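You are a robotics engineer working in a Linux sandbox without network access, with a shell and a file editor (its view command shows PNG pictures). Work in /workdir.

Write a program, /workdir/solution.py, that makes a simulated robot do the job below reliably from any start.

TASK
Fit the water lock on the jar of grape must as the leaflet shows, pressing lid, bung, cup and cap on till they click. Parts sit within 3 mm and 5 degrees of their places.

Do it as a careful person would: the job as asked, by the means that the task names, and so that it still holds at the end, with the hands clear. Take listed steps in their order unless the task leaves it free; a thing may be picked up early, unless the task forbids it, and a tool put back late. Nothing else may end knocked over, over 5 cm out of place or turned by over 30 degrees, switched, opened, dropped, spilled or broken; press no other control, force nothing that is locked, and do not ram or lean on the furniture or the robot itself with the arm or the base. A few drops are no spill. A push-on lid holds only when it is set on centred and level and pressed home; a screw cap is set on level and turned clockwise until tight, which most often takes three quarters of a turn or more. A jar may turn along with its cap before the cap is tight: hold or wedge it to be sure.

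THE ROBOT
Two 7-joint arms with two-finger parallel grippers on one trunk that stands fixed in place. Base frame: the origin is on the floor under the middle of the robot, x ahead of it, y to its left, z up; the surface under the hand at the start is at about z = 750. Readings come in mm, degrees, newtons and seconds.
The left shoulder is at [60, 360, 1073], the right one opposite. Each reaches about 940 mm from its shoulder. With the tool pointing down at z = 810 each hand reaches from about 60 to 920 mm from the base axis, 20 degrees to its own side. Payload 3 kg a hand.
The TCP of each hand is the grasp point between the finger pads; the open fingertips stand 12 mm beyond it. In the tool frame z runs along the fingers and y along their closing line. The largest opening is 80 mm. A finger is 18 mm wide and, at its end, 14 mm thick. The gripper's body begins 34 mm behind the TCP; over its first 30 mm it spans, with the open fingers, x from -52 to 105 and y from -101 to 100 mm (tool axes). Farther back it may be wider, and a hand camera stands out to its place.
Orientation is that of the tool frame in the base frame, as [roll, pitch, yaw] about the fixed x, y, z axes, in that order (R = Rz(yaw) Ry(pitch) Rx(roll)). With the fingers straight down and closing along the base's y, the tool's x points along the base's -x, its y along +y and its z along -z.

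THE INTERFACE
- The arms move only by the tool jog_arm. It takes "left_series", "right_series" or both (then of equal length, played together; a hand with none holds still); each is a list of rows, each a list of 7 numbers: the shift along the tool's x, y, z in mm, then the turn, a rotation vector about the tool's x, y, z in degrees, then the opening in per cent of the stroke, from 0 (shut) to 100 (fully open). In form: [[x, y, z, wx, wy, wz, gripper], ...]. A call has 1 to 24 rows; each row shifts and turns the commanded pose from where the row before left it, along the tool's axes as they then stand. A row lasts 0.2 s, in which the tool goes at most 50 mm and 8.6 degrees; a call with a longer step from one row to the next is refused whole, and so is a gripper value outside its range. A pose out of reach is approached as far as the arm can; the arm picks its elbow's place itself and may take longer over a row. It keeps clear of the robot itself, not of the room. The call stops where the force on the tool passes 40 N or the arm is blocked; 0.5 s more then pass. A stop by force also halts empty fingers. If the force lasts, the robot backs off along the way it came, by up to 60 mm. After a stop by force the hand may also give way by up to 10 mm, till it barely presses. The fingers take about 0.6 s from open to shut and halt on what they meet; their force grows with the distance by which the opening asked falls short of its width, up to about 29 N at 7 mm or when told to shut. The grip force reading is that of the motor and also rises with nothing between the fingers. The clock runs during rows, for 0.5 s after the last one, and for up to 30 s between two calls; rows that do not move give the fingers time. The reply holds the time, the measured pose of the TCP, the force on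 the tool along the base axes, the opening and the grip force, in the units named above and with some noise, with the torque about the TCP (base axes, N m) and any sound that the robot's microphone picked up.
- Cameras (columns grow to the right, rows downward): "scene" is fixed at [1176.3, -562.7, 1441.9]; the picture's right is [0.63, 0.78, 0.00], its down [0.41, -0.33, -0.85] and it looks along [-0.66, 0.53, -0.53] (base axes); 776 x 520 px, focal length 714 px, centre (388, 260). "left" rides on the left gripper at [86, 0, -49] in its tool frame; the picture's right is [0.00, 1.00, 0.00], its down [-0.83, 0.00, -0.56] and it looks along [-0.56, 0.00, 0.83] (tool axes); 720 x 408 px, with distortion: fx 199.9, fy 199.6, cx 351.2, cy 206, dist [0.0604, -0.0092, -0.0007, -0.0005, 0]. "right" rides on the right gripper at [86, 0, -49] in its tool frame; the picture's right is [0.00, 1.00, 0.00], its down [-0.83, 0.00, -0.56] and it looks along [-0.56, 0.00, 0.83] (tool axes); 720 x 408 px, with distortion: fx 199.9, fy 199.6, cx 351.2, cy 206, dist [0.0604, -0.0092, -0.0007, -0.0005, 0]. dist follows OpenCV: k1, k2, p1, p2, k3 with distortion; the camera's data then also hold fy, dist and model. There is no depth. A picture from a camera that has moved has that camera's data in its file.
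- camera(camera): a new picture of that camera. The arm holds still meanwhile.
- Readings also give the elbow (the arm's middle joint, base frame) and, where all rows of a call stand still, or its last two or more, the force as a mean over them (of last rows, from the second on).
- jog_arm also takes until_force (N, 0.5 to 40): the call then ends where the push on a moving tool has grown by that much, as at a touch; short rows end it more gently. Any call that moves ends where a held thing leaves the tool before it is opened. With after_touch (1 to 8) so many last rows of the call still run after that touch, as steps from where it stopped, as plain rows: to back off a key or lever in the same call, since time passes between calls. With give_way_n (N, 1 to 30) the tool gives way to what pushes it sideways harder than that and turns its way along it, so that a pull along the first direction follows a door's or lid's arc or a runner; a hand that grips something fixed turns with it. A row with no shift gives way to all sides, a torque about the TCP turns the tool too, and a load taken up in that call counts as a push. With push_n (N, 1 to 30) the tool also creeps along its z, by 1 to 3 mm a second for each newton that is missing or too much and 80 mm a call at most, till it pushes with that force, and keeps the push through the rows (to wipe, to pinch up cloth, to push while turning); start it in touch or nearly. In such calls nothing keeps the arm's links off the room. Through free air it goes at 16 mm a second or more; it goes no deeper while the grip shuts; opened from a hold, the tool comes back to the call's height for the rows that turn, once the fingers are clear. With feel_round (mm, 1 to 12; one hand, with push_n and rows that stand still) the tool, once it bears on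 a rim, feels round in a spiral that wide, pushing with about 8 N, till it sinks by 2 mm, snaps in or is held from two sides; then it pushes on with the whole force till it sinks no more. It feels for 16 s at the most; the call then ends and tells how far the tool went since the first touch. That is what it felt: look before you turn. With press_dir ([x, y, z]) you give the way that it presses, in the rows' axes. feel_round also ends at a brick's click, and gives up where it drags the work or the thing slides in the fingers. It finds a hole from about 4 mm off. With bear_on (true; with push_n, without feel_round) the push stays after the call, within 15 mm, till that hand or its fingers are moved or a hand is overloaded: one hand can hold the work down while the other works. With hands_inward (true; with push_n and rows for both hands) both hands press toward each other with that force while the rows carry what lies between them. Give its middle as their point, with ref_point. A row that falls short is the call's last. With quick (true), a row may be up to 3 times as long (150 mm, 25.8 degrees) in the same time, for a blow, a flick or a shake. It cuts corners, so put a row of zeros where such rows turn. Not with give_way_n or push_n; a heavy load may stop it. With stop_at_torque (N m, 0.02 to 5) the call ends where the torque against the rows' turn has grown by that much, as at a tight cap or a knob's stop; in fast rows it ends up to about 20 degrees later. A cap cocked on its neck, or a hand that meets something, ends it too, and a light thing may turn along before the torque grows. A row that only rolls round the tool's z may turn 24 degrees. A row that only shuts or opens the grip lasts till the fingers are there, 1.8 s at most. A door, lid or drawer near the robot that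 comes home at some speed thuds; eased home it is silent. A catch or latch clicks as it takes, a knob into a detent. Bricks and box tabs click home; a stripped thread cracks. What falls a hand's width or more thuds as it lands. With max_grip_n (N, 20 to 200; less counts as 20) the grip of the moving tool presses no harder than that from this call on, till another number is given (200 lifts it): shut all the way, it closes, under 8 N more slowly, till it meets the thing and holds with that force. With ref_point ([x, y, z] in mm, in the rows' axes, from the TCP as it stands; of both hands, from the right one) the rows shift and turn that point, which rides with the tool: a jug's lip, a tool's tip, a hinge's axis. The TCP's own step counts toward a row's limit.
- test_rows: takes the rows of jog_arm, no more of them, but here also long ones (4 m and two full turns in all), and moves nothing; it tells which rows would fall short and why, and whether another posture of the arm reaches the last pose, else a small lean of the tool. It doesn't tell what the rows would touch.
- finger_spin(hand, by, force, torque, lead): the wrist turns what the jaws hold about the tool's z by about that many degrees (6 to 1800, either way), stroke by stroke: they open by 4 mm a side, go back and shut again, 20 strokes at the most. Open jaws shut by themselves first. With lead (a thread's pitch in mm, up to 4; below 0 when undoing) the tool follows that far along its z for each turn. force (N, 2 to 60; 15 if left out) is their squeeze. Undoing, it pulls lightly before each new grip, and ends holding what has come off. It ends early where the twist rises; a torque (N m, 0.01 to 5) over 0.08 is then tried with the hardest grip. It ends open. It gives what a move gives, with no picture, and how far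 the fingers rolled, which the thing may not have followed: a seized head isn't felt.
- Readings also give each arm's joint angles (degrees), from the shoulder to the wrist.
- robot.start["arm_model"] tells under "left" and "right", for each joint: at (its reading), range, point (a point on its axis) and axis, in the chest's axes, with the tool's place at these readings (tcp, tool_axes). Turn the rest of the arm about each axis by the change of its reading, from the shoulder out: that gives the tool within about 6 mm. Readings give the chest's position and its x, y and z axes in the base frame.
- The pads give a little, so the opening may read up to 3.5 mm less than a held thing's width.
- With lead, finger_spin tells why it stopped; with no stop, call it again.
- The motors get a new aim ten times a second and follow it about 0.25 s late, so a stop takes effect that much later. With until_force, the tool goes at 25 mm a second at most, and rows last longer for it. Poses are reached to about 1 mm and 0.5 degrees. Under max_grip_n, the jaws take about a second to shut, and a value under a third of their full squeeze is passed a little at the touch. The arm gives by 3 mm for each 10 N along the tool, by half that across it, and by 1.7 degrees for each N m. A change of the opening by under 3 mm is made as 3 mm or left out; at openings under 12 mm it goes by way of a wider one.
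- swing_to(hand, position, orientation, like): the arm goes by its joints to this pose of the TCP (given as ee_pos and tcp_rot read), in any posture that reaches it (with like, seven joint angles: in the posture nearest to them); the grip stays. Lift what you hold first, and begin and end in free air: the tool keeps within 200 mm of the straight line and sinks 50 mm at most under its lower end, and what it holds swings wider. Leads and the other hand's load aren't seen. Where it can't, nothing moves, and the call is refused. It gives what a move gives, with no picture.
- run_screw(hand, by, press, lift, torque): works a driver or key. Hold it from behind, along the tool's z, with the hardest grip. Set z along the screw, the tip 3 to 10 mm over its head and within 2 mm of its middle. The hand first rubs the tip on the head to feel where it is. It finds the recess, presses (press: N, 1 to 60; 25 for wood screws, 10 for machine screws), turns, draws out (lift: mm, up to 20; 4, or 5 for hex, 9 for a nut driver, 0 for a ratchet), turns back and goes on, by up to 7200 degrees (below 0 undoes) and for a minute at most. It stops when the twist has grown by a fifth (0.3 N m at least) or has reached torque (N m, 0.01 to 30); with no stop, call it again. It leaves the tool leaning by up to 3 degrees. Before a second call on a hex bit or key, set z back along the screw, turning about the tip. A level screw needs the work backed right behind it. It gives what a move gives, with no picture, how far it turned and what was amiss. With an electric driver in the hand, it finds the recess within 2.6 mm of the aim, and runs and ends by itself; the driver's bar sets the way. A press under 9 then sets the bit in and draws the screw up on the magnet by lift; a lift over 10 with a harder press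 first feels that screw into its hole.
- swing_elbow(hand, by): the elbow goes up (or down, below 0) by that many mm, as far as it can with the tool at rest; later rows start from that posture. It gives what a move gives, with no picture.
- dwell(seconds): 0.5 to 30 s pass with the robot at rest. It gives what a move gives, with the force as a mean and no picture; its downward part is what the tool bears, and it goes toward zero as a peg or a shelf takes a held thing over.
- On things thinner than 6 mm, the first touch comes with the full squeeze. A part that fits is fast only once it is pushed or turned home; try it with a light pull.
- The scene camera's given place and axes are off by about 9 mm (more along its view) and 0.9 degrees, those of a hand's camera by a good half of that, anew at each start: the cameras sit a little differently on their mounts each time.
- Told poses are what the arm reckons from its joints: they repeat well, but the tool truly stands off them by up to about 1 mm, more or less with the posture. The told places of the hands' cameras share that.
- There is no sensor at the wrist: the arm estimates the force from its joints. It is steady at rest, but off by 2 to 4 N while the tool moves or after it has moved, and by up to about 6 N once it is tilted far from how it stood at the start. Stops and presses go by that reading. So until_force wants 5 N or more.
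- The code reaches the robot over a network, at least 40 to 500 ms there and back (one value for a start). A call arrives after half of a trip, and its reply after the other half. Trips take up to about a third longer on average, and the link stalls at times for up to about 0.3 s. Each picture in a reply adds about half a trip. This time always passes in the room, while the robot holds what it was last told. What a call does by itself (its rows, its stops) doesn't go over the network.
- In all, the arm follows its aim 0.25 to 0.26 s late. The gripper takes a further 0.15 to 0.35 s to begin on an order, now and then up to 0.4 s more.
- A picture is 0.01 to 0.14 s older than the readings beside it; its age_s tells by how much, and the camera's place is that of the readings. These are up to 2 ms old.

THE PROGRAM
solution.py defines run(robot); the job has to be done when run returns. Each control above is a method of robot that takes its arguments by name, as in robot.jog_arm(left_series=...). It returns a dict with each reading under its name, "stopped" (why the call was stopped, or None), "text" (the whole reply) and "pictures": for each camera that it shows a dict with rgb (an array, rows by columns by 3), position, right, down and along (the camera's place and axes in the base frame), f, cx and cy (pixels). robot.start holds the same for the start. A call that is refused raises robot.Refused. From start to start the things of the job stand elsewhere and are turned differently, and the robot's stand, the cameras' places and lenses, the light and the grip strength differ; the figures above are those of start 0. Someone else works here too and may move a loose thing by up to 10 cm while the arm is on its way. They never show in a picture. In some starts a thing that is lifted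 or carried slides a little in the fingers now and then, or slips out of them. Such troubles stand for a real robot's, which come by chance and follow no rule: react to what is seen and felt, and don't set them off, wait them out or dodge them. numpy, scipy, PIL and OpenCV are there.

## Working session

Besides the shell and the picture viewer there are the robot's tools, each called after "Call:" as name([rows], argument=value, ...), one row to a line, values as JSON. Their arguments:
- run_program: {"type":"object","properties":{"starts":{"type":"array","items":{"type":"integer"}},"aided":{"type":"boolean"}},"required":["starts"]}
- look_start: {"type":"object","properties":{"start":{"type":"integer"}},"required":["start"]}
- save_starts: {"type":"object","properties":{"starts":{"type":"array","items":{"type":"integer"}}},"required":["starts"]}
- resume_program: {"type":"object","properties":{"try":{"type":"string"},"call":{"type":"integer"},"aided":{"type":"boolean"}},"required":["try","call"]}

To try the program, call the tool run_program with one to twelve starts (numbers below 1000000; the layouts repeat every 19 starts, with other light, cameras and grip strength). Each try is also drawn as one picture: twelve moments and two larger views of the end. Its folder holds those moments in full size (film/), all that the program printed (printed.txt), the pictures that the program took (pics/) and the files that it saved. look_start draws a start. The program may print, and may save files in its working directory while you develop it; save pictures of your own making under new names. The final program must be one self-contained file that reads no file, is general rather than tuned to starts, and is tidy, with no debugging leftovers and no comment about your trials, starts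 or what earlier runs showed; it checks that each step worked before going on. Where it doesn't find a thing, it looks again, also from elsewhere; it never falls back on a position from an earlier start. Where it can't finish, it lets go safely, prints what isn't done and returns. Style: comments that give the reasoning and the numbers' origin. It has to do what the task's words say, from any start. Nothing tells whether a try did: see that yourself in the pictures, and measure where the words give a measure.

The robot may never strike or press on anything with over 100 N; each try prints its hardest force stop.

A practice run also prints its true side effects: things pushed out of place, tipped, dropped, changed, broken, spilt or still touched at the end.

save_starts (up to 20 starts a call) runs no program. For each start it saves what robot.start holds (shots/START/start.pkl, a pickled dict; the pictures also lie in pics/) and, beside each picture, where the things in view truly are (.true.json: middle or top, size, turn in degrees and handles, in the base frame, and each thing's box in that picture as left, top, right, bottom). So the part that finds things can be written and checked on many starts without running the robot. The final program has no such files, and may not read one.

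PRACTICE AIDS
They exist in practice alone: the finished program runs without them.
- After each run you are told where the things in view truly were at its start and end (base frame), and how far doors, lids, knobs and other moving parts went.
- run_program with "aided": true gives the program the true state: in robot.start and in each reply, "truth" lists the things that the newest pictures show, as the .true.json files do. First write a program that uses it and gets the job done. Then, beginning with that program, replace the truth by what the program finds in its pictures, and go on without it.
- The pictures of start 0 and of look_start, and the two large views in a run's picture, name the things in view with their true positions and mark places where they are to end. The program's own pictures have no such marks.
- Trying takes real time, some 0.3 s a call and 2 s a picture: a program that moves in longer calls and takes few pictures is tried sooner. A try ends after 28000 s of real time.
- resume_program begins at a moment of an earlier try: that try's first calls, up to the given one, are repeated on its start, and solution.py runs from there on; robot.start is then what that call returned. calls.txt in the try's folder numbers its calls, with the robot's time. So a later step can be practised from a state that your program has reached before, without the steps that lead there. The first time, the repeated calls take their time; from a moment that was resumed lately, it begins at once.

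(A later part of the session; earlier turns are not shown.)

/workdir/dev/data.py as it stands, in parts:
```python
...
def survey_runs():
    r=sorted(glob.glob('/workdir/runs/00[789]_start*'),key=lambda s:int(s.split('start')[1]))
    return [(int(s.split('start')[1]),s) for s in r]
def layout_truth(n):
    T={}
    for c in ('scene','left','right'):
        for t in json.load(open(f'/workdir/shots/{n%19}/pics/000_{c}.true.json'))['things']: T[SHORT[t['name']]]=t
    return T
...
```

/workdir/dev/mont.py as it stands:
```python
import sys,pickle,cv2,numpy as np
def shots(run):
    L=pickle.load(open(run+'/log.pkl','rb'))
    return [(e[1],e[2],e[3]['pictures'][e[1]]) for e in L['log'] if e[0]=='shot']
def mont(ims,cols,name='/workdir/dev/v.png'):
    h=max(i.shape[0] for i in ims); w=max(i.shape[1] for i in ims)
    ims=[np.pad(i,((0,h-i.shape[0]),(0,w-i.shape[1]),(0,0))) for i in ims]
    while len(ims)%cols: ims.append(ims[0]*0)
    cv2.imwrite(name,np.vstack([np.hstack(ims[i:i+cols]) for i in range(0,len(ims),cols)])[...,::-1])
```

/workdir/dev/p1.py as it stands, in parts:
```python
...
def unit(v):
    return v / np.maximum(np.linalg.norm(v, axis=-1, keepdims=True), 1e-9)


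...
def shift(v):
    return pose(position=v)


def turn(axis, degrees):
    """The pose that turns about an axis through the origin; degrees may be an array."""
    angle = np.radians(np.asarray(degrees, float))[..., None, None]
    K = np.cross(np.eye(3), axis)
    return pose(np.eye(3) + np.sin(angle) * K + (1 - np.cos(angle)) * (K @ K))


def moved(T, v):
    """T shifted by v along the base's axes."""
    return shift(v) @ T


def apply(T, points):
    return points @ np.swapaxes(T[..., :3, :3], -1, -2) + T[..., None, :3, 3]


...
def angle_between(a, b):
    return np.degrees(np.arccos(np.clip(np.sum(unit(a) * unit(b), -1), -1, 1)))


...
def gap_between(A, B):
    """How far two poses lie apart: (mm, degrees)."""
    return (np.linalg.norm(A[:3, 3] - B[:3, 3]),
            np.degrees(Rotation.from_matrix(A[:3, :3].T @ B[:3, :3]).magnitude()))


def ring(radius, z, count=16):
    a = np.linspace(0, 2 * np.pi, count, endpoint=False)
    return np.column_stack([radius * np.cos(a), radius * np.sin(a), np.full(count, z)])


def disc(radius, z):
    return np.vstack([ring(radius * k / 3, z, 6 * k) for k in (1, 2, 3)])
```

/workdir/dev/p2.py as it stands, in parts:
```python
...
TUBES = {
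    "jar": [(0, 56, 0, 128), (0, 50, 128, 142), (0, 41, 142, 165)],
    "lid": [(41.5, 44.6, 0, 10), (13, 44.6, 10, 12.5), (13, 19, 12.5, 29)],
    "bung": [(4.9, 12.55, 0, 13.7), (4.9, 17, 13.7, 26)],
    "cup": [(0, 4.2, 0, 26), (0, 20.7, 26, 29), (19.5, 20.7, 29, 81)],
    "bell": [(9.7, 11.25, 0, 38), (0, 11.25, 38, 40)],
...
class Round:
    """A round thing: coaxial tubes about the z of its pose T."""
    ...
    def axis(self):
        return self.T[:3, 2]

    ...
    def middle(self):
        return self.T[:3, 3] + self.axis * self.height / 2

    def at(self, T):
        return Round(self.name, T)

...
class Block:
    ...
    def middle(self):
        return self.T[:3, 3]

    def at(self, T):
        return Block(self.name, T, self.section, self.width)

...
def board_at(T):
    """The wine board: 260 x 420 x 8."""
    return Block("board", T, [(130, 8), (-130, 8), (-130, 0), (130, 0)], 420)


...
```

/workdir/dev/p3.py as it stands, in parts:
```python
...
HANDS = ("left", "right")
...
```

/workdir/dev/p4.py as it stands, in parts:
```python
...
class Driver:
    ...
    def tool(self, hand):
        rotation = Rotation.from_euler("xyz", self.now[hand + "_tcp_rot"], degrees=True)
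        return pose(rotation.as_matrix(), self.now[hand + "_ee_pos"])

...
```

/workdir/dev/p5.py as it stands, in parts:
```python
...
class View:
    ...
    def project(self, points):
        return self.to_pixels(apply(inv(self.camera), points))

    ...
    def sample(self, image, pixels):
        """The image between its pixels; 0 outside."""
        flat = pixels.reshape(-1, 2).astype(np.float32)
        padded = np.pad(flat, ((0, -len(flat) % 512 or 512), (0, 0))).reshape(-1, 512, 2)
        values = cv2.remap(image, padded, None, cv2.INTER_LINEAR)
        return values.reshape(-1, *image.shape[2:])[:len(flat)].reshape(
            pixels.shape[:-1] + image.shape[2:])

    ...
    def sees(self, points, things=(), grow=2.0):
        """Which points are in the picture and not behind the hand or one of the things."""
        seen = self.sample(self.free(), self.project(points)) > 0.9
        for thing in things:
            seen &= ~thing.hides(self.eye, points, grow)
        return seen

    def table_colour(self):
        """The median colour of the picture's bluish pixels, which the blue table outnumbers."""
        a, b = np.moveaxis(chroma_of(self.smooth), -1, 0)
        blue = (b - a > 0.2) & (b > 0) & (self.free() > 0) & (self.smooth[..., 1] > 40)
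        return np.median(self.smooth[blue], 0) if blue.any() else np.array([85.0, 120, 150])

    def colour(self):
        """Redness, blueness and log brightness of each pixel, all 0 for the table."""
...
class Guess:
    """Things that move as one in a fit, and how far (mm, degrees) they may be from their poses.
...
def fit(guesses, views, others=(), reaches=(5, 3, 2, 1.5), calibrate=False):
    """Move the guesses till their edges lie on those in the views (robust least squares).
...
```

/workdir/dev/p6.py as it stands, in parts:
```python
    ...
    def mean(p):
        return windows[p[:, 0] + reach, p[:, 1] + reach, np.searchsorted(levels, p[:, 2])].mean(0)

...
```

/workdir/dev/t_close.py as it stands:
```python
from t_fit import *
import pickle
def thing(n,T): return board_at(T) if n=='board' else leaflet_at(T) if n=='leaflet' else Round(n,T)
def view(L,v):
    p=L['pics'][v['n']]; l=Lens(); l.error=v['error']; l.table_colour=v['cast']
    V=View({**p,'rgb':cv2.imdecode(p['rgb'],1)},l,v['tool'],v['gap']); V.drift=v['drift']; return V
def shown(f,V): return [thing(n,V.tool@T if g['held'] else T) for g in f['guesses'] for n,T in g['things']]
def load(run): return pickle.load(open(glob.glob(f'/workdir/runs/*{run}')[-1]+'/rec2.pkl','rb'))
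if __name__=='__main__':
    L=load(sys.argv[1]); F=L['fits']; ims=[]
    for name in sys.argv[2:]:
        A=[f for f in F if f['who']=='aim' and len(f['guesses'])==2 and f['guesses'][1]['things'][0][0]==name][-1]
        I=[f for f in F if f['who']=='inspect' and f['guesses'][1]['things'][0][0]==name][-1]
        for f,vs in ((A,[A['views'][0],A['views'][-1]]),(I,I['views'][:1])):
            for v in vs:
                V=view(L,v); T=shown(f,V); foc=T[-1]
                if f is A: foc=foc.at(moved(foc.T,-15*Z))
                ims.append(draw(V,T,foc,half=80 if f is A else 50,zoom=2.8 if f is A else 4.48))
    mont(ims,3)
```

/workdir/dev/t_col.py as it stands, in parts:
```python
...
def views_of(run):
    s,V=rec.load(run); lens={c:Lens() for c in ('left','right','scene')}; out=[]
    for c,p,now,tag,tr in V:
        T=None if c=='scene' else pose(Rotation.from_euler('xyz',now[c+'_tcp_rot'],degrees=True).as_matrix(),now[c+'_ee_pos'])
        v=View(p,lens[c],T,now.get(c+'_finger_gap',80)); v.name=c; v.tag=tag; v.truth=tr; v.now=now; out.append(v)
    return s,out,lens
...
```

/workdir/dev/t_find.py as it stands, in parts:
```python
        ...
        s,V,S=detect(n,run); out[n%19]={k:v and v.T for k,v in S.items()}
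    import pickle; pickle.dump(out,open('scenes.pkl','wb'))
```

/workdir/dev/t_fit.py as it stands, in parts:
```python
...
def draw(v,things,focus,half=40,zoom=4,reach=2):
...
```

```bash
cd /workdir/dev; cat t_col.py | head -30; cat t_held.py | head -40; cat data.py | head -40
```

```text
from data import *
exec(source(1,2,3,4,5,6))
def views_of(run):
    s,V=rec.load(run); lens={c:Lens() for c in ('left','right','scene')}; out=[]
    for c,p,now,tag,tr in V:
        T=None if c=='scene' else pose(Rotation.from_euler('xyz',now[c+'_tcp_rot'],degrees=True).as_matrix(),now[c+'_ee_pos'])
        v=View(p,lens[c],T,now.get(c+'_finger_gap',80)); v.name=c; v.tag=tag; v.truth=tr; v.now=now; out.append(v)
    return s,out,lens
if __name__=='__main__':
    R={}
    for n,run in survey_runs():
        s,V,lens=views_of(run); T=layout_truth(n); jar=Round('jar',shift([*T['jar']['centre'][:2],758]))
        for c in lens: lens[c].table_colour=np.median([v.table_colour() for v in V if v.name==c],0)
        for v in V:
            R.setdefault('tablechroma',[]).append([*chroma_of(v.table_colour()),v.table_colour().sum()/3])
            P={k:np.array(T[k]['centre'],float) for k in ('bell','cup','cap','bung')}
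            P['lid']=np.array(T['lid']['centre'])+[0,30,0.]; P['must']=jar.T[:3,3]+[0,0,115]; P['wood']=jar.T[:3,3]+[0,-90*np.sign(T['jar']['yaw']),0]
            P['bung']=P['bung']+[0,0,5]
            for k,p in P.items():
                if v.name=='scene' and k!='must': continue
                if not v.sees(p[None],[] if k=='must' else [jar],12)[0]: continue
                u=v.project(p[None])[0].round().astype(int); C=np.stack(v.colour(),-1)
                R.setdefault(k,[]).append(np.median(C[u[1]-2:u[1]+3,u[0]-2:u[0]+3].reshape(-1,3),0))
    for k,r in R.items():
        r=np.array(r); print(k.ljust(12),len(r),*[np.percentile(r[:,i],[3,15,50,85,97]).round(2) for i in range(3)])
from t_close import *
def held_guess(part): return Guess([part], (2.5, 0.3, 2.5), (0.3, 4, 0.3), held=True)
rng=np.random.default_rng(0)
for run in sys.argv[1:]:
    L=load(run); F=L['fits']; seen=set(); anchor=None
    for i,f in enumerate(F):
        if f['who']=='measure_held' and f['views'][0]['n'] not in seen:
            seen.add(f['views'][0]['n']); V=view(L,f['views'][0]); n=f['guesses'][0]['things'][0][0]
            first=F[i-1]['who']=='measure_loose'
            if first: anchor=thing(*f['guesses'][0]['before'][0])
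            elif F[i+1]['who']=='aim' and len(F[i+2]['views'])!=3: continue
            tr=f['truth'][n]
            def err(t):
                w=t.at(V.tool@t.T); return f"{((w.middle-tr['centre'])@V.tool[:3,:3]).round(1)} p{np.degrees(np.arctan2(*t.axis[::2])-np.arctan2(*anchor.axis[::2]))%360-360*(np.degrees(np.arctan2(*t.axis[::2])-np.arctan2(*anchor.axis[::2]))%360>180):.1f}"
            g=Guess([anchor],0.3,0.5,held=True); fit([g],[V],reaches=(3,2,1.5))
            base=anchor.at(shift([3,0,4])@turn(Y,6)@anchor.T)
            gs=[held_guess(base.at(shift([x,0,z])@turn(Y,p)@base.T)) for x in(-5,0,5) for z in(-6,0,6) for p in(-10,0,10)]
            for h in gs: fit([h],[V],reaches=(6,4,3,2,1.5))
            h=max(gs,key=lambda g:g.agreement)
            print(run[-2:],n.ljust(4),'pick' if first else 'aim ','anchor',err(anchor).ljust(24),'tight',err(g.things[0]).ljust(24),round(g.agreement,2),'loose',err(h.things[0]).ljust(24),round(h.agreement,2),int(h.seen))
"""dev only: survey data and truth"""
import glob, json, re, sys; sys.path.insert(0,'/workdir/dev')
import numpy as np, rec
from mont import mont
SHORT={'water lock bell':'bell','collared lid':'lid','rubber bung':'bung','water lock cup':'cup','vented cap':'cap','jar of grape must':'jar','wine board':'board','water lock leaflet':'leaflet'}
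def survey_runs():
    r=sorted(glob.glob('/workdir/runs/00[789]_start*'),key=lambda s:int(s.split('start')[1]))
    return [(int(s.split('start')[1]),s) for s in r]
def layout_truth(n):
    T={}
    for c in ('scene','left','right'):
        for t in json.load(open(f'/workdir/shots/{n%19}/pics/000_{c}.true.json'))['things']: T[SHORT[t['name']]]=t
    return T
def source(*parts): return ''.join(open(f'/workdir/dev/p{i}.py').read() for i in parts)
```

```bash
cd /workdir/dev; cat > t_hand.py <<'P'
from t_close import *
import os
def sequences():
    out=[]
    for run in sorted(glob.glob('/workdir/runs/*/rec2.pkl')):
        if run.split('/')[-2]<'014': continue
        L=pickle.load(open(run,'rb')); last=None; seen=set()
        takes=[e['i0'] for e in L.get('events',[]) if e['m']=='take']
        for f in L['fits']:
            if f['who'] in('measure_held','fit_in_hand') and len(f['guesses'])==1 and f['views'][0]['n'] not in seen:
                seen.add(f['views'][0]['n'])
                n,T=f['guesses'][0]['before'][0]; k=sum(t<f['i'] for t in takes)
                if last!=(n,k): out.append((run.split('/')[-2],n,T,[]))
                v=f['views'][0]; out[-1][3].append(({'pics':{v['n']:L['pics'][v['n']]}},v,f['truth'][n])); last=(n,k)
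    return out
def evaluate(method,S,show=2.2):
    E=[]
    for run,n,T,steps in S:
        taken=Round(n,T); errs=[]; notes=[]
        for i,(L,v,tr) in enumerate(steps):
            V=view(L,v); g,new=method(taken,V,i==0)
            slid=gap_between(new.T,taken.T); taken=new
            w=g.things[0].at(V.tool@g.things[0].T)
            tilt=angle_between(w.axis,Z)
            errs.append([*((w.middle-tr['centre'])@V.tool[:3,:3]),tilt-tr['tilt'] if abs(tilt-tr['tilt'])<90 else 0,g.agreement])
            notes.append(f"{'S' if slid[0]>1.8 or slid[1]>2 else ''}")
        errs=np.array(errs); E.append(errs[1:] if len(errs)>1 else errs)
        if np.abs(errs[:,[0,2]]).max()>show+1 or np.abs(errs[:,3]).max()>3 or errs[:,4].min()<0.35:
            print(run[-2:],n,*[f"{s}({e[0]:.1f} {e[2]:.1f} t{e[3]:.0f} a{e[4]:.2f})" for s,e in zip(notes,errs)])
    E=np.vstack(E); print('rms',np.sqrt((E[:,:4]**2).mean(0)).round(2),'max',np.abs(E[:,:4]).max(0).round(1),len(E))
def new(taken,view,first):
    if first:
        g=Guess([taken],(0.05,1,0.05),0.05,held=True); fit([g],[view],reaches=(4,3,2)); taken=g.things[0]
    def tried(part,across,along,degrees,reaches):
        g=Guess([part],(across,0.02,along),(0.02,degrees,0.02),held=True); fit([g],[view],reaches=reaches); return g
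    def merit(g):
        d=g.things[0].middle-taken.middle
        return g.agreement-0.01*min(WX*abs(d[0])+abs(d[2])+gap_between(g.things[0].T,taken.T)[1],CAP)
    guess=tried(taken,A0,B0,0.6,(3,2,1.5))
    for below,xs in ((0.8,(0,)),(0.45,(-6,6))):
        if guess.agreement<below:
            best=max((tried(taken.at(shift([x,0,z])@turn(Y,p)@taken.T),A1,2.5,4,(6,4,3,2,1.5)) for x in xs for z in(-4,0,4,8,12) for p in(-20,-10,0,10,20)),key=merit)
            if merit(best)>merit(guess)+0.12: guess=best
    return guess,(guess.things[0] if merit(guess)<guess.agreement-0.02 else taken)
WX,CAP,A0,B0,A1=3,20,0.4,0.4,0.3
if __name__=='__main__':
    S=sequences(); print(len(S)); t=time.time(); evaluate(new,S); print(time.time()-t)
P
python t_hand.py 2>&1 | cut -c1-300
```

```text
72
57 cup S(-3.3 -1.5 t-2 a0.53) S(1.4 -1.5 t-0 a0.62) (1.6 -2.0 t-0 a0.58) (0.9 -1.7 t-0 a0.57)
59 bell (0.7 -1.8 t0 a0.93) (0.4 -3.5 t-4 a0.84)
59 bell (10.3 -11.1 t28 a0.32) (9.9 -11.8 t25 a0.39) (9.5 -11.9 t24 a0.38) (10.1 -12.1 t24 a0.37)
61 cup S(0.2 -1.7 t-2 a0.50) (-1.0 -1.1 t-1 a0.26) (-1.8 -0.9 t-1 a0.26) (-1.3 -0.2 t-0 a0.27)
63 cup (0.8 -0.1 t1 a0.69) (-1.0 -5.4 t-2 a0.34) (-0.7 -5.6 t1 a0.34) S(0.4 -2.7 t2 a0.54)
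66 bell (0.4 -1.6 t0 a0.99) (3.1 -3.9 t0 a0.81) (3.3 -3.9 t0 a0.81) (3.3 -3.6 t0 a0.81)
67 bung S(-2.3 1.2 t2 a1.00) (-3.4 0.9 t1 a0.99) (-3.4 0.8 t1 a0.99) (-4.0 0.4 t1 a0.99)
68 cup S(-3.5 -0.5 t-2 a0.53) S(2.9 -2.1 t-2 a0.57) (2.2 -1.8 t-2 a0.56) (2.4 -1.6 t-2 a0.56)
68 bell (0.5 -0.3 t-1 a0.86) S(0.4 0.5 t2 a0.97) (0.1 0.7 t-7 a0.96) (0.1 0.7 t-6 a0.95)
rms [1.65 0.96 2.06 3.06] max [10.1  2.4 12.1 24.7] 217
87.48916435241699
```

```bash
cd /workdir/dev; cat > t_hand2.py <<'P'
from t_hand import *
def make(WX,CAP,gain,pin=0.02):
  def new(taken,view,first):
    if first:
        g=Guess([taken],(0.05,1,0.05),0.05,held=True); fit([g],[view],reaches=(4,3,2)); taken=g.things[0]
    def tried(part,mm,degrees,reaches):
        g=Guess([part],(mm,pin,mm),(pin,degrees,pin),held=True); fit([g],[view],reaches=reaches); return g
    def merit(g):
        d=g.things[0].middle-taken.middle
        return g.agreement-0.01*min(WX*abs(d[0])+abs(d[2])+gap_between(g.things[0].T,taken.T)[1],CAP)
    guess=tried(taken,0.4,0.6,(3,2,1.5))
    if guess.agreement<0.8:
        best=max((tried(taken.at(shift([x,0,z])@turn(Y,p)@taken.T),2.5,4,(6,4,3,2,1.5)) for x in (-5,0,5) for z in(-6,0,6,12) for p in(-20,-10,0,10,20)),key=merit)
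        if merit(best)>guess.agreement+gain: return best,best.things[0]
    return guess,taken
  return new
S=sequences()
evaluate(make(*eval(sys.argv[1])),S)
P
(python t_hand2.py "1,12,0.12" > a.txt 2>&1 &  python t_hand2.py "3,20,0.08" > b.txt 2>&1; wait); cut -c1-300 a.txt; echo; cut -c1-300 b.txt
```

```text
59 bell (0.7 -1.8 t0 a0.93) (0.4 -3.5 t-4 a0.84)
59 bell S(-3.4 5.3 t4 a0.58) (-3.6 4.8 t-0 a0.58) (-3.9 4.6 t-0 a0.59) (-3.4 4.5 t-0 a0.58)
60 cap S(3.6 -3.1 t1 a0.83) (2.2 -3.0 t1 a0.70) (3.0 -2.7 t1 a0.69) (2.3 -3.3 t1 a0.68)
61 cup S(0.6 -1.8 t-0 a0.53) (-0.8 -1.1 t-2 a0.28) (-1.4 -0.9 t-2 a0.27) (-0.9 -0.2 t-1 a0.30)
63 cup (0.8 -0.1 t1 a0.69) S(1.4 -3.0 t-0 a0.69) (1.8 -3.3 t-0 a0.65) (1.9 -3.1 t0 a0.65)
66 bell (0.4 -1.6 t0 a0.99) (3.1 -3.9 t0 a0.81) (3.3 -4.0 t0 a0.81) (3.3 -3.7 t0 a0.81)
67 bell (2.0 -1.2 t1 a0.98) (0.8 -0.7 t-2 a0.59) (0.9 -0.3 t-2 a0.62) S(-5.2 6.7 t15 a0.74) S(1.7 -1.6 t-1 a0.98)
68 bell (0.5 -0.3 t-1 a0.86) S(0.4 0.6 t2 a0.97) (0.1 0.8 t-7 a0.96) (0.0 0.7 t-6 a0.95)
rms [1.29 0.96 1.66 1.44] max [ 5.2  2.4  6.7 14.7] 217

59 bell (0.7 -1.8 t0 a0.93) (0.4 -3.5 t-4 a0.84)
59 bell (10.3 -11.1 t28 a0.32) S(-3.9 5.5 t10 a0.65) (-4.3 5.3 t10 a0.67) (-3.8 5.1 t10 a0.63)
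60 cap S(3.2 -2.8 t1 a0.82) (1.9 -2.7 t1 a0.68) (2.6 -2.5 t1 a0.69) (2.0 -3.0 t0 a0.69)
61 cup S(0.6 -1.8 t-0 a0.53) (-0.8 -1.1 t-2 a0.28) (-1.4 -0.9 t-2 a0.27) (-0.9 -0.2 t-1 a0.30)
63 cup (0.8 -0.1 t1 a0.69) S(1.4 -3.0 t-0 a0.69) (1.8 -3.3 t-0 a0.65) (1.9 -3.1 t0 a0.65)
66 bell (0.4 -1.6 t0 a0.99) (3.1 -3.9 t0 a0.81) (3.3 -4.0 t0 a0.81) (3.3 -3.7 t0 a0.81)
67 bell (2.0 -1.2 t1 a0.98) (0.8 -0.7 t-2 a0.59) (0.9 -0.3 t-2 a0.62) S(-5.2 6.7 t15 a0.74) S(1.7 -1.6 t-1 a0.98)
68 bell (0.5 -0.3 t-1 a0.86) S(0.4 0.6 t2 a0.97) (0.1 0.8 t-7 a0.96) (0.0 0.7 t-6 a0.95)
rms [1.29 0.96 1.68 1.85] max [ 5.2  2.4  6.7 14.7] 217
```

```bash
cd /workdir/dev; python - <<'P'
from t_close import *
L=load('015_start67')
for e in L['events']:
    if e['m'] in('take_stock','put_down','take') and e['i0']>180:
        t=e['truth']['bell']; b=e['things'].get('bell'); b=b is not None and Round('bell',b)
        print(e['m'],e['i0'],e['i1'],e.get('trouble',''),t['centre'],t['tilt'],t['yaw'],b and (b.middle.round(1),b.axis.round(2)))
print(e['things']['board'][:3,3])
ims=[]
for f in L['fits']:
    if f['who'].startswith('measure_loose/4') and f['guesses'][0]['things'][0][0]=='bell':
        V=view(L,f['views'][0]); T=shown(f,V); g=f['guesses'][0]
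        print(f['i'],round(g['agreement'],2),g['seen'],(T[0].middle-Round(*g['before'][0]).middle).round(1))
        ims.append(draw(V,T,T[0],half=70,zoom=1.7))
mont(ims,6)
P
```

```text
take 193 208  [715.0, 167.0, 817.0] 89 175.0 False
take_stock 230 245  [494.0, 472.0, 1160.0] 49 18.0 False
take_stock 269 284  [494.0, 472.0, 1160.0] 49 18.0 False
put_down 284 296  [569.0, 327.0, 761.0] 90 -135.0 (array([569.6, 326.8, 763.4]), array([-0.71,  0.71, -0.  ]))
take_stock 297 326  [569.0, 327.0, 761.0] 90 -135.0 (array([563.5, 329.1, 761.2]), array([-0.71,  0.7 , -0.  ]))
take 326 333 the bell is not where it was seen [597.0, 247.0, 762.0] 90 -12.0 (array([563.5, 329.1, 761.2]), array([-0.71,  0.7 , -0.  ]))
take_stock 334 363  [597.0, 247.0, 762.0] 90 -12.0 (array([592.4, 248.9, 761.2]), array([0.2 , 0.98, 0.  ]))
take 363 384  [597.0, 247.0, 817.0] 89 -13.0 False
take_stock 409 423  [493.0, 472.0, 1165.0] 69 -83.0 False
put_down 423 435  [557.0, 315.0, 762.0] 90 44.0 (array([570.2, 326.4, 764. ]), array([-0.71,  0.71, -0.  ]))
take_stock 436 465  [557.0, 315.0, 762.0] 90 44.0 (array([551.7, 317.2, 761.2]), array([-0.7 ,  0.71,  0.  ]))
take 465 484  [558.0, 315.0, 817.0] 90 43.0 False
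take_stock 508 522  [493.0, 472.0, 1164.0] 69 -129.0 False
take_stock 544 558  [493.0, 472.0, 1165.0] 69 -130.0 False
put_down 558 570  [569.0, 327.0, 762.0] 90 90.0 (array([570.4, 325.6, 764.4]), array([-1.,  0.,  0.]))
take_stock 571 600  [569.0, 327.0, 762.0] 90 90.0 (array([564.1, 328.8, 761.2]), array([1., 0., 0.]))
take 600 621  [569.0, 326.0, 817.0] 90 88.0 False
take_stock 631 646  [489.0, 472.0, 1168.0] 100 124.0 False
take_stock 653 667  [490.0, 472.0, 1168.0] 99 124.0 False
put_down 667 679  [569.0, 327.0, 762.0] 90 -90.0 (array([569.6, 326. , 764. ]), array([-1., -0., -0.]))
take_stock 680 709  [569.0, 327.0, 762.0] 90 -90.0 (array([563.4, 328.9, 761.2]), array([ 1.  ,  0.03, -0.  ]))
take 709 716 the bell is not where it was seen [569.0, 327.0, 762.0] 90 -90.0 (array([563.4, 328.9, 761.2]), array([ 1.  ,  0.03, -0.  ]))
[589.92121608 -74.14684342 749.39927671]
198 0.98 90.0 [ 2.2 -3.6  1.4]
200 0.99 121.0 [ 0.3 -0.2  2.2]
202 0.86 117.0 [ 0.5 -0.1  2.2]
333 0.0 104.0 [0. 0. 0.]
370 0.96 104.0 [ 4.7 -3.3  1.7]
372 0.98 118.0 [-0.1 -0.4  2.3]
378 0.99 105.0 [-0.1 -0.3  2.9]
472 0.97 104.0 [ 5.5 -2.8  0.8]
474 0.98 118.0 [ 0.4 -0.5  2. ]
478 0.99 111.0 [-0.   0.   2.3]
607 0.97 104.0 [ 4.2 -4.1  2.8]
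609 0.98 105.0 [ 0.1 -0.1  3.4]
615 1.0 105.0 [-0.2 -0.2  3.6]
716 0.91 99.0 [ 5.8 -3.6  1.7]
```

View /workdir/dev/v.png

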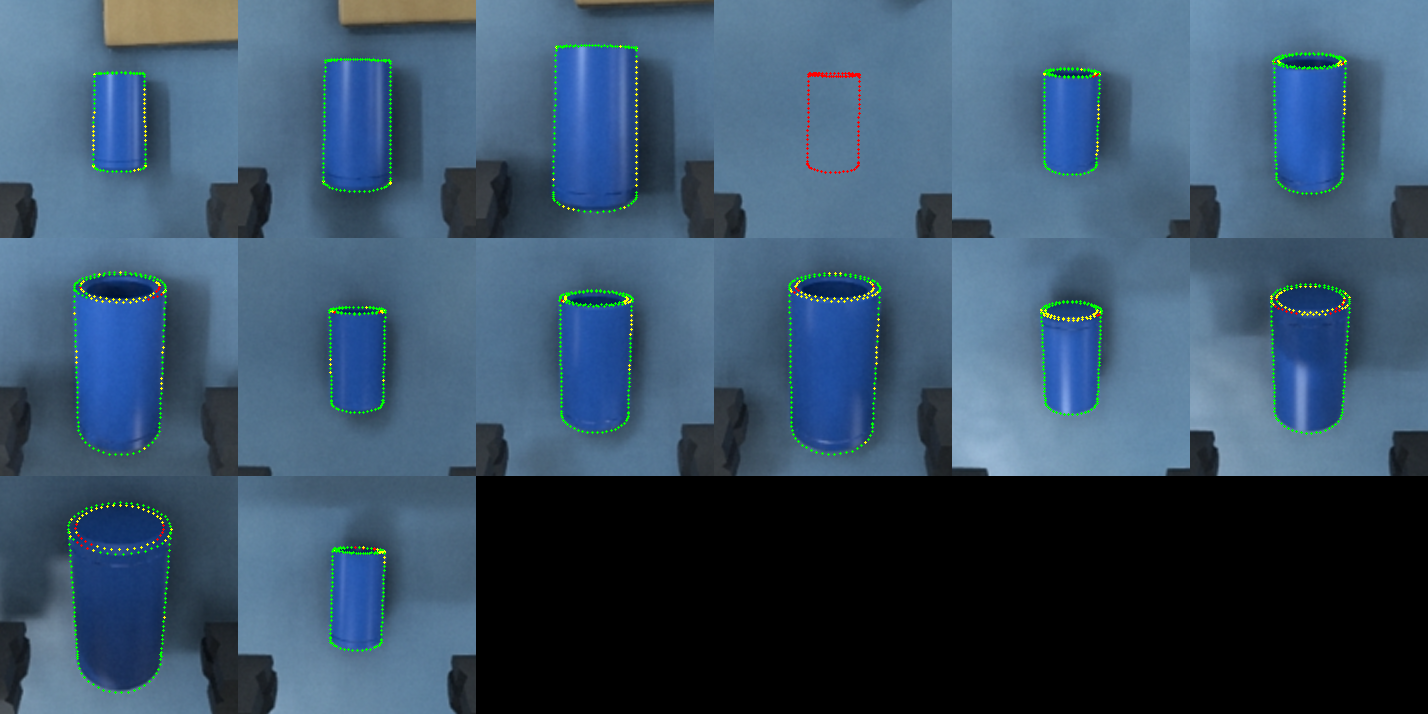

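```bash
cd /workdir/dev; python - <<'P'
from t_close import *
for n in range(19):
    T=layout_truth(n); print(n,*[f"{k}{np.int_(T[k]['centre']).tolist()}t{T[k]['tilt']}".replace(', ',',') for k in('jar','lid','bung','cup','bell','cap')])
print(T['bell'])
import pickle
S=pickle.load(open('scenes.pkl','rb')); print(type(S), len(S))
P
cat t_find.py
```

```text
0 jar[570,25,840]t0 lid[574,-192,771]t9 bung[609,-74,771]t0 cup[483,224,779]t90 bell[674,-134,778]t0 cap[678,237,765]t20
1 jar[670,-75,840]t0 lid[692,-229,772]t0 bung[789,-175,771]t0 cup[605,84,779]t90 bell[818,21,778]t0 cap[780,80,765]t0
2 jar[670,-25,840]t0 lid[783,-210,772]t0 bung[772,-91,771]t0 cup[566,87,779]t90 bell[838,193,761]t90 cap[750,82,765]t0
3 jar[570,-125,840]t0 lid[560,-299,772]t0 bung[630,-21,771]t0 cup[491,74,779]t90 bell[658,-316,778]t0 cap[694,0,765]t0
4 jar[620,-125,840]t0 lid[585,-270,772]t0 bung[716,-184,771]t0 cup[607,32,779]t90 bell[798,-201,761]t90 cap[768,-66,765]t0
5 jar[570,-75,840]t0 lid[682,-244,772]t0 bung[643,16,771]t0 cup[512,140,779]t90 bell[678,-121,778]t0 cap[699,84,765]t0
6 jar[570,-25,840]t0 lid[731,-187,771]t9 bung[621,-217,771]t0 cup[478,186,779]t90 bell[715,-70,778]t0 cap[726,13,764]t17
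7 jar[680,-25,840]t0 lid[707,107,772]t0 bung[559,9,771]t0 cup[779,-117,779]t90 bell[510,167,761]t90 cap[624,-133,765]t0
8 jar[570,-75,840]t0 lid[563,-284,772]t0 bung[635,38,771]t0 cup[517,87,779]t90 bell[715,-200,778]t0 cap[679,-29,765]t0
9 jar[680,-25,840]t0 lid[678,160,772]t0 bung[609,-167,771]t0 cup[759,-168,779]t90 bell[533,112,778]t0 cap[523,-122,763]t16
10 jar[570,-75,840]t0 lid[559,-276,772]t0 bung[663,-145,771]t0 cup[567,162,773]t78 bell[715,168,761]t90 cap[630,95,765]t0
11 jar[780,-25,840]t0 lid[731,158,772]t0 bung[648,56,771]t0 cup[774,-190,779]t90 bell[735,68,778]t0 cap[647,-116,765]t0
12 jar[570,-25,840]t0 lid[553,-209,772]t0 bung[689,-135,771]t0 cup[486,114,779]t90 bell[708,-60,778]t0 cap[707,114,765]t0
13 jar[680,-25,840]t0 lid[704,184,772]t0 bung[514,-47,765]t72 cup[765,-158,779]t90 bell[531,54,778]t0 cap[639,-152,765]t0
14 jar[570,-25,840]t0 lid[551,-246,771]t9 bung[547,-155,771]t0 cup[462,164,779]t89 bell[626,108,778]t0 cap[671,-38,765]t0
15 jar[620,-25,840]t0 lid[583,-221,772]t0 bung[719,-210,771]t0 cup[606,291,771]t90 bell[689,88,778]t0 cap[659,151,765]t0
16 jar[570,-125,840]t0 lid[587,-333,772]t0 bung[661,-234,771]t0 cup[530,114,773]t79 bell[744,84,761]t90 cap[643,89,764]t18
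17 jar[680,-25,840]t0 lid[693,148,772]t0 bung[504,143,765]t72 cup[779,-198,779]t90 bell[595,-3,778]t0 cap[520,-145,763]t14
18 jar[680,-25,840]t0 lid[702,176,772]t0 bung[553,179,771]t0 cup[848,-205,771]t90 bell[645,-193,778]t0 cap[540,118,765]t0
{'name': 'water lock bell', 'centre': [645.0, -193.0, 778.0], 'size': [23.0, 23.0, 40.0], 'yaw': 72.0, 'tilt': 0, 'foot_top_z': [758.0, 798.0], 'box': [387, 155, 402, 175]}
<class 'dict'> 19
from t_fit import *
def detect(n,run,verbose=True):
    s,V,lens=views_of(run); V=V[:6]; T=layout_truth(n); tt=[time.time()]
    V0=[View(p,lens[c],None if c=='scene' else pose(Rotation.from_euler('xyz',s[c+'_tcp_rot'],degrees=True).as_matrix(),s[c+'_ee_pos'])) for c,p in s['pictures'].items()]
    j0=find_jar(V0,False)
    for c in HANDS: lens[c].table_colour=np.median([v.table_colour() for v in V if v.name==c],0)
    jar=find_jar(V,False); board=find_board(V,[jar],jar.middle); tt.append(time.time())
    G=[Guess([jar],(10,10,1),.1),Guess([board],(10,10,.3),(.1,.1,3))]
    fit(G,V,reaches=(12,9,6,4,3,2),calibrate=True); jar,board=[g.things[0] for g in G]; tt.append(time.time())
    leaf=find_leaflet(V,[jar],jar.middle); tt.append(time.time())
    g=Guess([leaf],(10,10,1),(.5,.5,3)); fit([g],V,[jar],(6,4,3,2)); leaf=g.things[0]
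    holder=find_holder(V,[jar,leaf],board); tt.append(time.time())
    P={k:find_part(k,V,[jar,leaf],jar.middle) for k in ORDER}; tt.append(time.time())
    if verbose:
        j=np.array(T['jar']['centre'])
        lc=apply(leaf.T,np.array([[-96.5,0,132]]))[0]
        print(n,'j0',None if j0 is None else (j0.middle-j)[:2].round(),'jar',(jar.middle-j).round(1),'%.2f %.2f'%(G[0].agreement,G[1].agreement),'leaf',(lc-T['leaflet']['centre']).round() if 'leaflet' in T else lc.round(),'%.2f'%g.agreement,'hold',holder and (holder.middle-board.middle).round()[:2],np.diff(tt).round(1))
        print('    ',*[f"{k}:None" if p is None else f"{k}{(p.middle-T[k]['centre']).round().astype(int)} {angle_between(p.axis,Z):.0f}/{T[k]['tilt']}" for k,p in P.items()],flush=True)
    return s,V,dict(jar=jar,board=board,leaflet=leaf,holder=holder,**P)
if __name__=='__main__':
    out={}
    for n,run in survey_runs():
        s,V,S=detect(n,run); out[n%19]={k:v and v.T for k,v in S.items()}
    import pickle; pickle.dump(out,open('scenes.pkl','wb'))
```

```bash
cd /workdir/dev; cat > t_ends.py <<'P'
from t_close import *
def feats(V,bell,sign):
    h=bell.height*(sign>0); end=apply(bell.T,np.array([[0,0,h]]))[0]
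    ang=angle_between(V.eye-end,sign*bell.axis)
    body=bell.middle+bell.radius*unit(Z-bell.axis*bell.axis[2])*(abs(bell.axis[2])<0.9)
    if ang>75 or not V.sees(np.array([end,body]),[Round('jar',JAR)]).all(): return None
    B=V.colour()[2]; s=lambda p:V.sample(B,V.project(p))
    inner=s(apply(bell.T,disc(7,h))); 
    return ang,np.linalg.norm(V.eye-end),float(s(body[None])[0]-s(end[None])[0]),float(np.percentile(inner,90)-np.percentile(inner,10)),float(np.percentile(s(apply(bell.T,ring(10.4,h))),50)-np.percentile(inner,25)),end
rows=[];ims={1:[],-1:[]}
def add(tag,V,bell):
    for sign in(1,-1):
        f=feats(V,bell,sign)
        if f:
            rows.append((sign,tag,*f[:5])); c=V.project(f[5][None])[0]; z=f[1]/200*3.2
            ims[sign].append(cv2.warpAffine(V.rgb,np.array([[z,0,55-z*c[0]],[0,z,55-z*c[1]]]),(110,110),flags=cv2.INTER_CUBIC).clip(0,255).astype(np.uint8))
S=pickle.load(open('scenes.pkl','rb'))
for n,run in survey_runs():
    if n%19 in(2,4,7,10,16):
        s,V,lens=views_of(run); V=V[:6]; JAR=S[n%19]['jar']
        for c in HANDS: lens[c].table_colour=np.median([v.table_colour() for v in V if v.name==c],0)
        G=[Guess([Round('jar',JAR)],(10,10,1),.1),Guess([board_at(S[n%19]['board'])],(10,10,.3),(.1,.1,3))]
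        fit(G,V,reaches=(12,9,6,4,3,2),calibrate=True)
        for v in V:
            g=Guess([Round('bell',S[n%19]['bell'])],3,2); fit([g],[v],reaches=(3,2)); add(n,v,g.things[0])
for run in('014_start59','015_start64','015_start67','015_start80'):
    L=load(run)
    for f in L['fits']:
        if f['who'].startswith('measure_loose/4') and f['guesses'][0]['things'][0][0]=='bell' and f['guesses'][0]['agreement']>.6:
            b=Round(*f['guesses'][0]['things'][0]); JAR=shift([0,0,0.])
            if run[-2:]=='67' and f['i']>600: b=b.at(b.T@shift(40*Z)@turn(X,180))
            if abs(b.axis[2])<.5: add(run[-2:],view(L,f['views'][0]),b)
for s in(1,-1):
    print('closed' if s>0 else 'open')
    for r in rows:
        if r[0]==s: print('  ',r[1],'%.0f %.0fmm dark %.2f spread %.2f ring %.2f'%r[2:])
k=max(map(len,ims.values())); k=min(k,13)
mont((ims[1]+[ims[1][0]*0]*26)[:26]+(ims[-1]+[ims[1][0]*0]*26)[:26],13)
P
python t_ends.py
```

```text
closed
   59 71 99mm dark 0.15 spread 0.17 ring 0.09
   67 72 130mm dark 0.53 spread 0.13 ring 0.12
   67 68 97mm dark 0.50 spread 0.11 ring 0.13
   67 60 75mm dark 0.02 spread 0.10 ring 0.09
   80 55 142mm dark 0.52 spread 0.12 ring 0.14
   80 44 116mm dark 0.54 spread 0.16 ring 0.10
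open
   21 50 490mm dark 1.43 spread 0.94 ring 0.96
   21 72 399mm dark 1.69 spread 0.51 ring 0.84
   21 44 572mm dark 1.26 spread 0.90 ring 0.78
   21 53 606mm dark 1.09 spread 0.65 ring 0.60
   21 70 477mm dark 0.96 spread 0.35 ring 0.55
   23 74 509mm dark 0.78 spread 0.42 ring 0.29
   23 53 503mm dark 1.46 spread 0.49 ring 0.82
   23 69 451mm dark 1.21 spread 0.28 ring 0.47
   26 69 391mm dark 1.18 spread 0.59 ring 0.69
   26 56 475mm dark 1.24 spread 0.76 ring 0.70
   26 60 535mm dark 1.21 spread 0.77 ring 0.69
   29 73 504mm dark 0.68 spread 0.21 ring 0.32
   29 68 415mm dark 1.00 spread 0.68 ring 0.69
   29 52 575mm dark 1.26 spread 0.65 ring 0.78
   29 39 605mm dark 1.22 spread 0.59 ring 0.65
   29 52 474mm dark 1.42 spread 0.71 ring 0.84
   35 50 507mm dark 1.53 spread 0.61 ring 0.86
   35 69 414mm dark 1.53 spread 0.44 ring 0.63
   35 49 580mm dark 1.35 spread 0.63 ring 0.75
   35 63 607mm dark 0.95 spread 0.39 ring 0.47
   67 71 84mm dark 0.79 spread 0.91 ring 0.77
   67 72 85mm dark 0.57 spread 0.56 ring 0.60
```

View /workdir/dev/v.png

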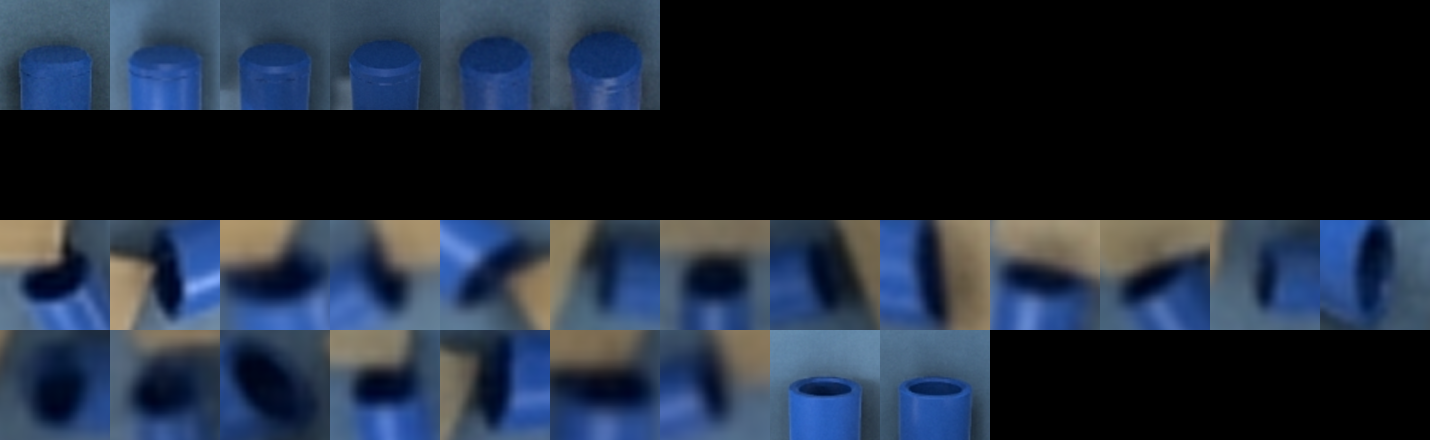

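```bash
cd /workdir/dev; python - <<'P'
from t_close import *
S=pickle.load(open('scenes.pkl','rb')); R=[]
for n,run in survey_runs():
    if n%19 not in(2,4,7,10,16):
        s,V,lens=views_of(run); V=V[:6]; JAR=S[n%19]['jar']
        for c in HANDS: lens[c].table_colour=np.median([v.table_colour() for v in V if v.name==c],0)
        G=[Guess([Round('jar',JAR)],(10,10,1),.1),Guess([board_at(S[n%19]['board'])],(10,10,.3),(.1,.1,3))]
        fit(G,V,reaches=(12,9,6,4,3,2),calibrate=True); bell=Round('bell',S[n%19]['bell']); r=[]
        for v in V:
            top=apply(bell.T,np.array([[0,0,40.]]))
            if v.sees(top,[Round('jar',JAR)])[0]:
                s=lambda p:v.sample(v.colour()[2],v.project(apply(bell.T,p)))
                r.append((np.median(s(ring(10.4,40)))-np.percentile(s(disc(7,40)),25),np.percentile(s(ring(10.4,40)),25)-np.percentile(s(disc(7,40)),25)))
        print(n,np.round(r,2)[:,0],np.round(r,2)[:,1])
P
```

```text
19 [ 0.14  0.07  0.11 -0.15  0.02  0.02] [-0.14 -0.17 -0.03 -0.38 -0.09 -0.1 ]
20 [-0.1  -0.06 -0.04  0.01  0.03] [-0.23 -0.18 -0.07 -0.11  0.01]
22 [ 0.04 -0.1   0.04 -0.09 -0.01  0.01] [-0.13 -0.34 -0.1  -0.3  -0.13 -0.11]
24 [0.14 0.07 0.02 0.11 0.03] [-0.11 -0.03 -0.18 -0.04 -0.01]
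25 [-0.01  0.03 -0.02 -0.02 -0.02] [-0.09 -0.07 -0.2  -0.09 -0.09]
27 [ 0.01  0.08  0.02 -0.09  0.01 -0.03] [-0.16 -0.1  -0.06 -0.27 -0.07 -0.08]
28 [-0.03 -0.04 -0.13  0.01  0.   -0.02] [-0.07 -0.06 -0.26 -0.04 -0.06 -0.07]
30 [ 0.02 -0.02 -0.09  0.06] [-0.03 -0.04 -0.26 -0.04]
31 [ 0.04 -0.01 -0.05 -0.01 -0.03] [-0.11 -0.07 -0.25 -0.04 -0.06]
32 [-0.07 -0.04 -0.12 -0.   -0.04 -0.08] [-0.1  -0.06 -0.21 -0.04 -0.09 -0.16]
33 [0.06 0.06 0.02 0.08 0.06] [-0.05  0.02  0.02 -0.01  0.03]
34 [-0.07  0.03 -0.02  0.03] [-0.13 -0.02 -0.04 -0.02]
36 [ 0.03  0.07 -0.01  0.05] [-0.06 -0.03 -0.09 -0.06]
37 [ 0.04  0.12 -0.    0.03  0.06] [-0.02  0.01 -0.08 -0.01  0.  ]
```

```bash
cd /workdir/dev; cat > t_insp.py <<'P'
from t_close import *
res={}
for run in sorted(glob.glob('/workdir/runs/01[4-9]*/rec2.pkl')):
    L=pickle.load(open(run,'rb'))
    for f in L['fits']:
        if f['who']=='inspect' and len(f['guesses'])==2 and f['guesses'][1]['things'][0][0]=='bell':
            V=[view(L,v) for v in f['views']]; true=np.subtract(f['truth']['bell']['centre'],f['truth']['cup']['centre'])[:2]; s=f"{run.split('/')[-2]} {true}"
            for r in(11.25,11.0):
              TUBES['bell']=[(9.7,r,0,38),(0,r,38,40)]
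              for zs in(3,0.05):
                stack=Guess([Round(n,T) for n,T in f['guesses'][0]['before']],(3,3,2),0.15)
                fit([stack],V,reaches=(8,6,4,3,2,1.5))
                cup=stack.things[-1]; g=Guess([Round('bell',moved(cup.T,29.5*Z))],(3,3,zs),0.5)
                fit([g],V,stack.things,reaches=(8,6,4,3,2,1.5))
                d=g.things[0].T[:3,3]-cup.T[:3,3]-29.5*Z; e=d-[*true,0]; res.setdefault((r,zs),[]).append(e)
                s+=f" | {e.round(1)} {g.agreement:.2f}"
            print(s,'stack %.2f'%stack.agreement)
for k,e in res.items(): print(k,np.mean(e,0).round(2),np.std(e,0).round(2))
P
python t_insp.py | cut -c1-220
```

```text
014_start57 [0. 1.] | [ 0.3 -0.7 -0.7] 0.78 | [ 0.2 -0.8 -0. ] 0.75 | [ 0.2 -0.8  0.3] 0.79 | [ 0.2 -0.7  0. ] 0.79 stack 0.74
014_start58 [0. 0.] | [-0.4 -0.4 -0.8] 0.65 | [-0.6 -0.5 -0. ] 0.58 | [-0.5 -0.3 -0.2] 0.53 | [-0.6 -0.3  0. ] 0.54 stack 0.54
014_start59 [-1.  1.] | [ 0.1  0.  -0.2] 0.79 | [ 0.1  0.  -0. ] 0.82 | [0.1 0.  0.6] 0.84 | [ 0.3 -0.1  0. ] 0.81 stack 0.75
014_start60 [0. 1.] | [ 0.8  0.6 -1.5] 0.78 | [ 0.7  0.6 -0. ] 0.70 | [ 0.6  0.5 -0.5] 0.80 | [ 0.5  0.5 -0. ] 0.79 stack 0.71
015_start63 [0. 0.] | [ 0.3 -0.4 -0.6] 0.76 | [ 0.3 -0.5 -0. ] 0.74 | [ 0.2 -0.5  0.4] 0.77 | [ 0.2 -0.4  0. ] 0.79 stack 0.75
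015_start64 [0. 1.] | [ 0.   1.1 -2.5] 0.76 | [-0.5  0.9 -0. ] 0.60 | [-0.   0.9 -1.5] 0.78 | [-0.2  0.9 -0. ] 0.72 stack 0.56
015_start65 [ 0. -1.] | [ 1.2  0.7 -1.2] 0.72 | [ 1.   0.5 -0. ] 0.70 | [ 1.2  0.6 -0.3] 0.74 | [ 1.1  0.5 -0. ] 0.75 stack 0.64
015_start66 [0. 1.] | [ 0.1 -0.2 -0.6] 0.66 | [ 0.1 -0.3 -0. ] 0.63 | [-0.2 -0.3  0.3] 0.65 | [-0.2 -0.3  0. ] 0.67 stack 0.60
015_start68 [2. 1.] | [-1.  -0.5  0.6] 0.58 | [-1.  -0.4  0. ] 0.60 | [-1.3 -0.6  1.5] 0.63 | [-1.2 -0.3  0. ] 0.55 stack 0.67
015_start80 [-1.  0.] | [ 0.3  0.7 -0.5] 0.69 | [0.2 0.8 0. ] 0.66 | [ 0.4  0.7 -0. ] 0.64 | [0.3 0.6 0. ] 0.64 stack 0.58
015_start81 [ 1. -1.] | [-0.2  0.8 -0.8] 0.69 | [-0.4  0.8 -0. ] 0.67 | [-0.3  0.7  0.1] 0.73 | [-0.3  0.8  0. ] 0.72 stack 0.69
(11.25, 3) [ 0.13  0.15 -0.79] [0.55 0.61 0.74]
(11.25, 0.05) [ 0.01  0.1  -0.  ] [0.54 0.6  0.  ]
(11.0, 3) [0.02 0.08 0.07] [0.61 0.59 0.7 ]
(11.0, 0.05) [0.02 0.11 0.  ] [0.59 0.54 0.  ]
```

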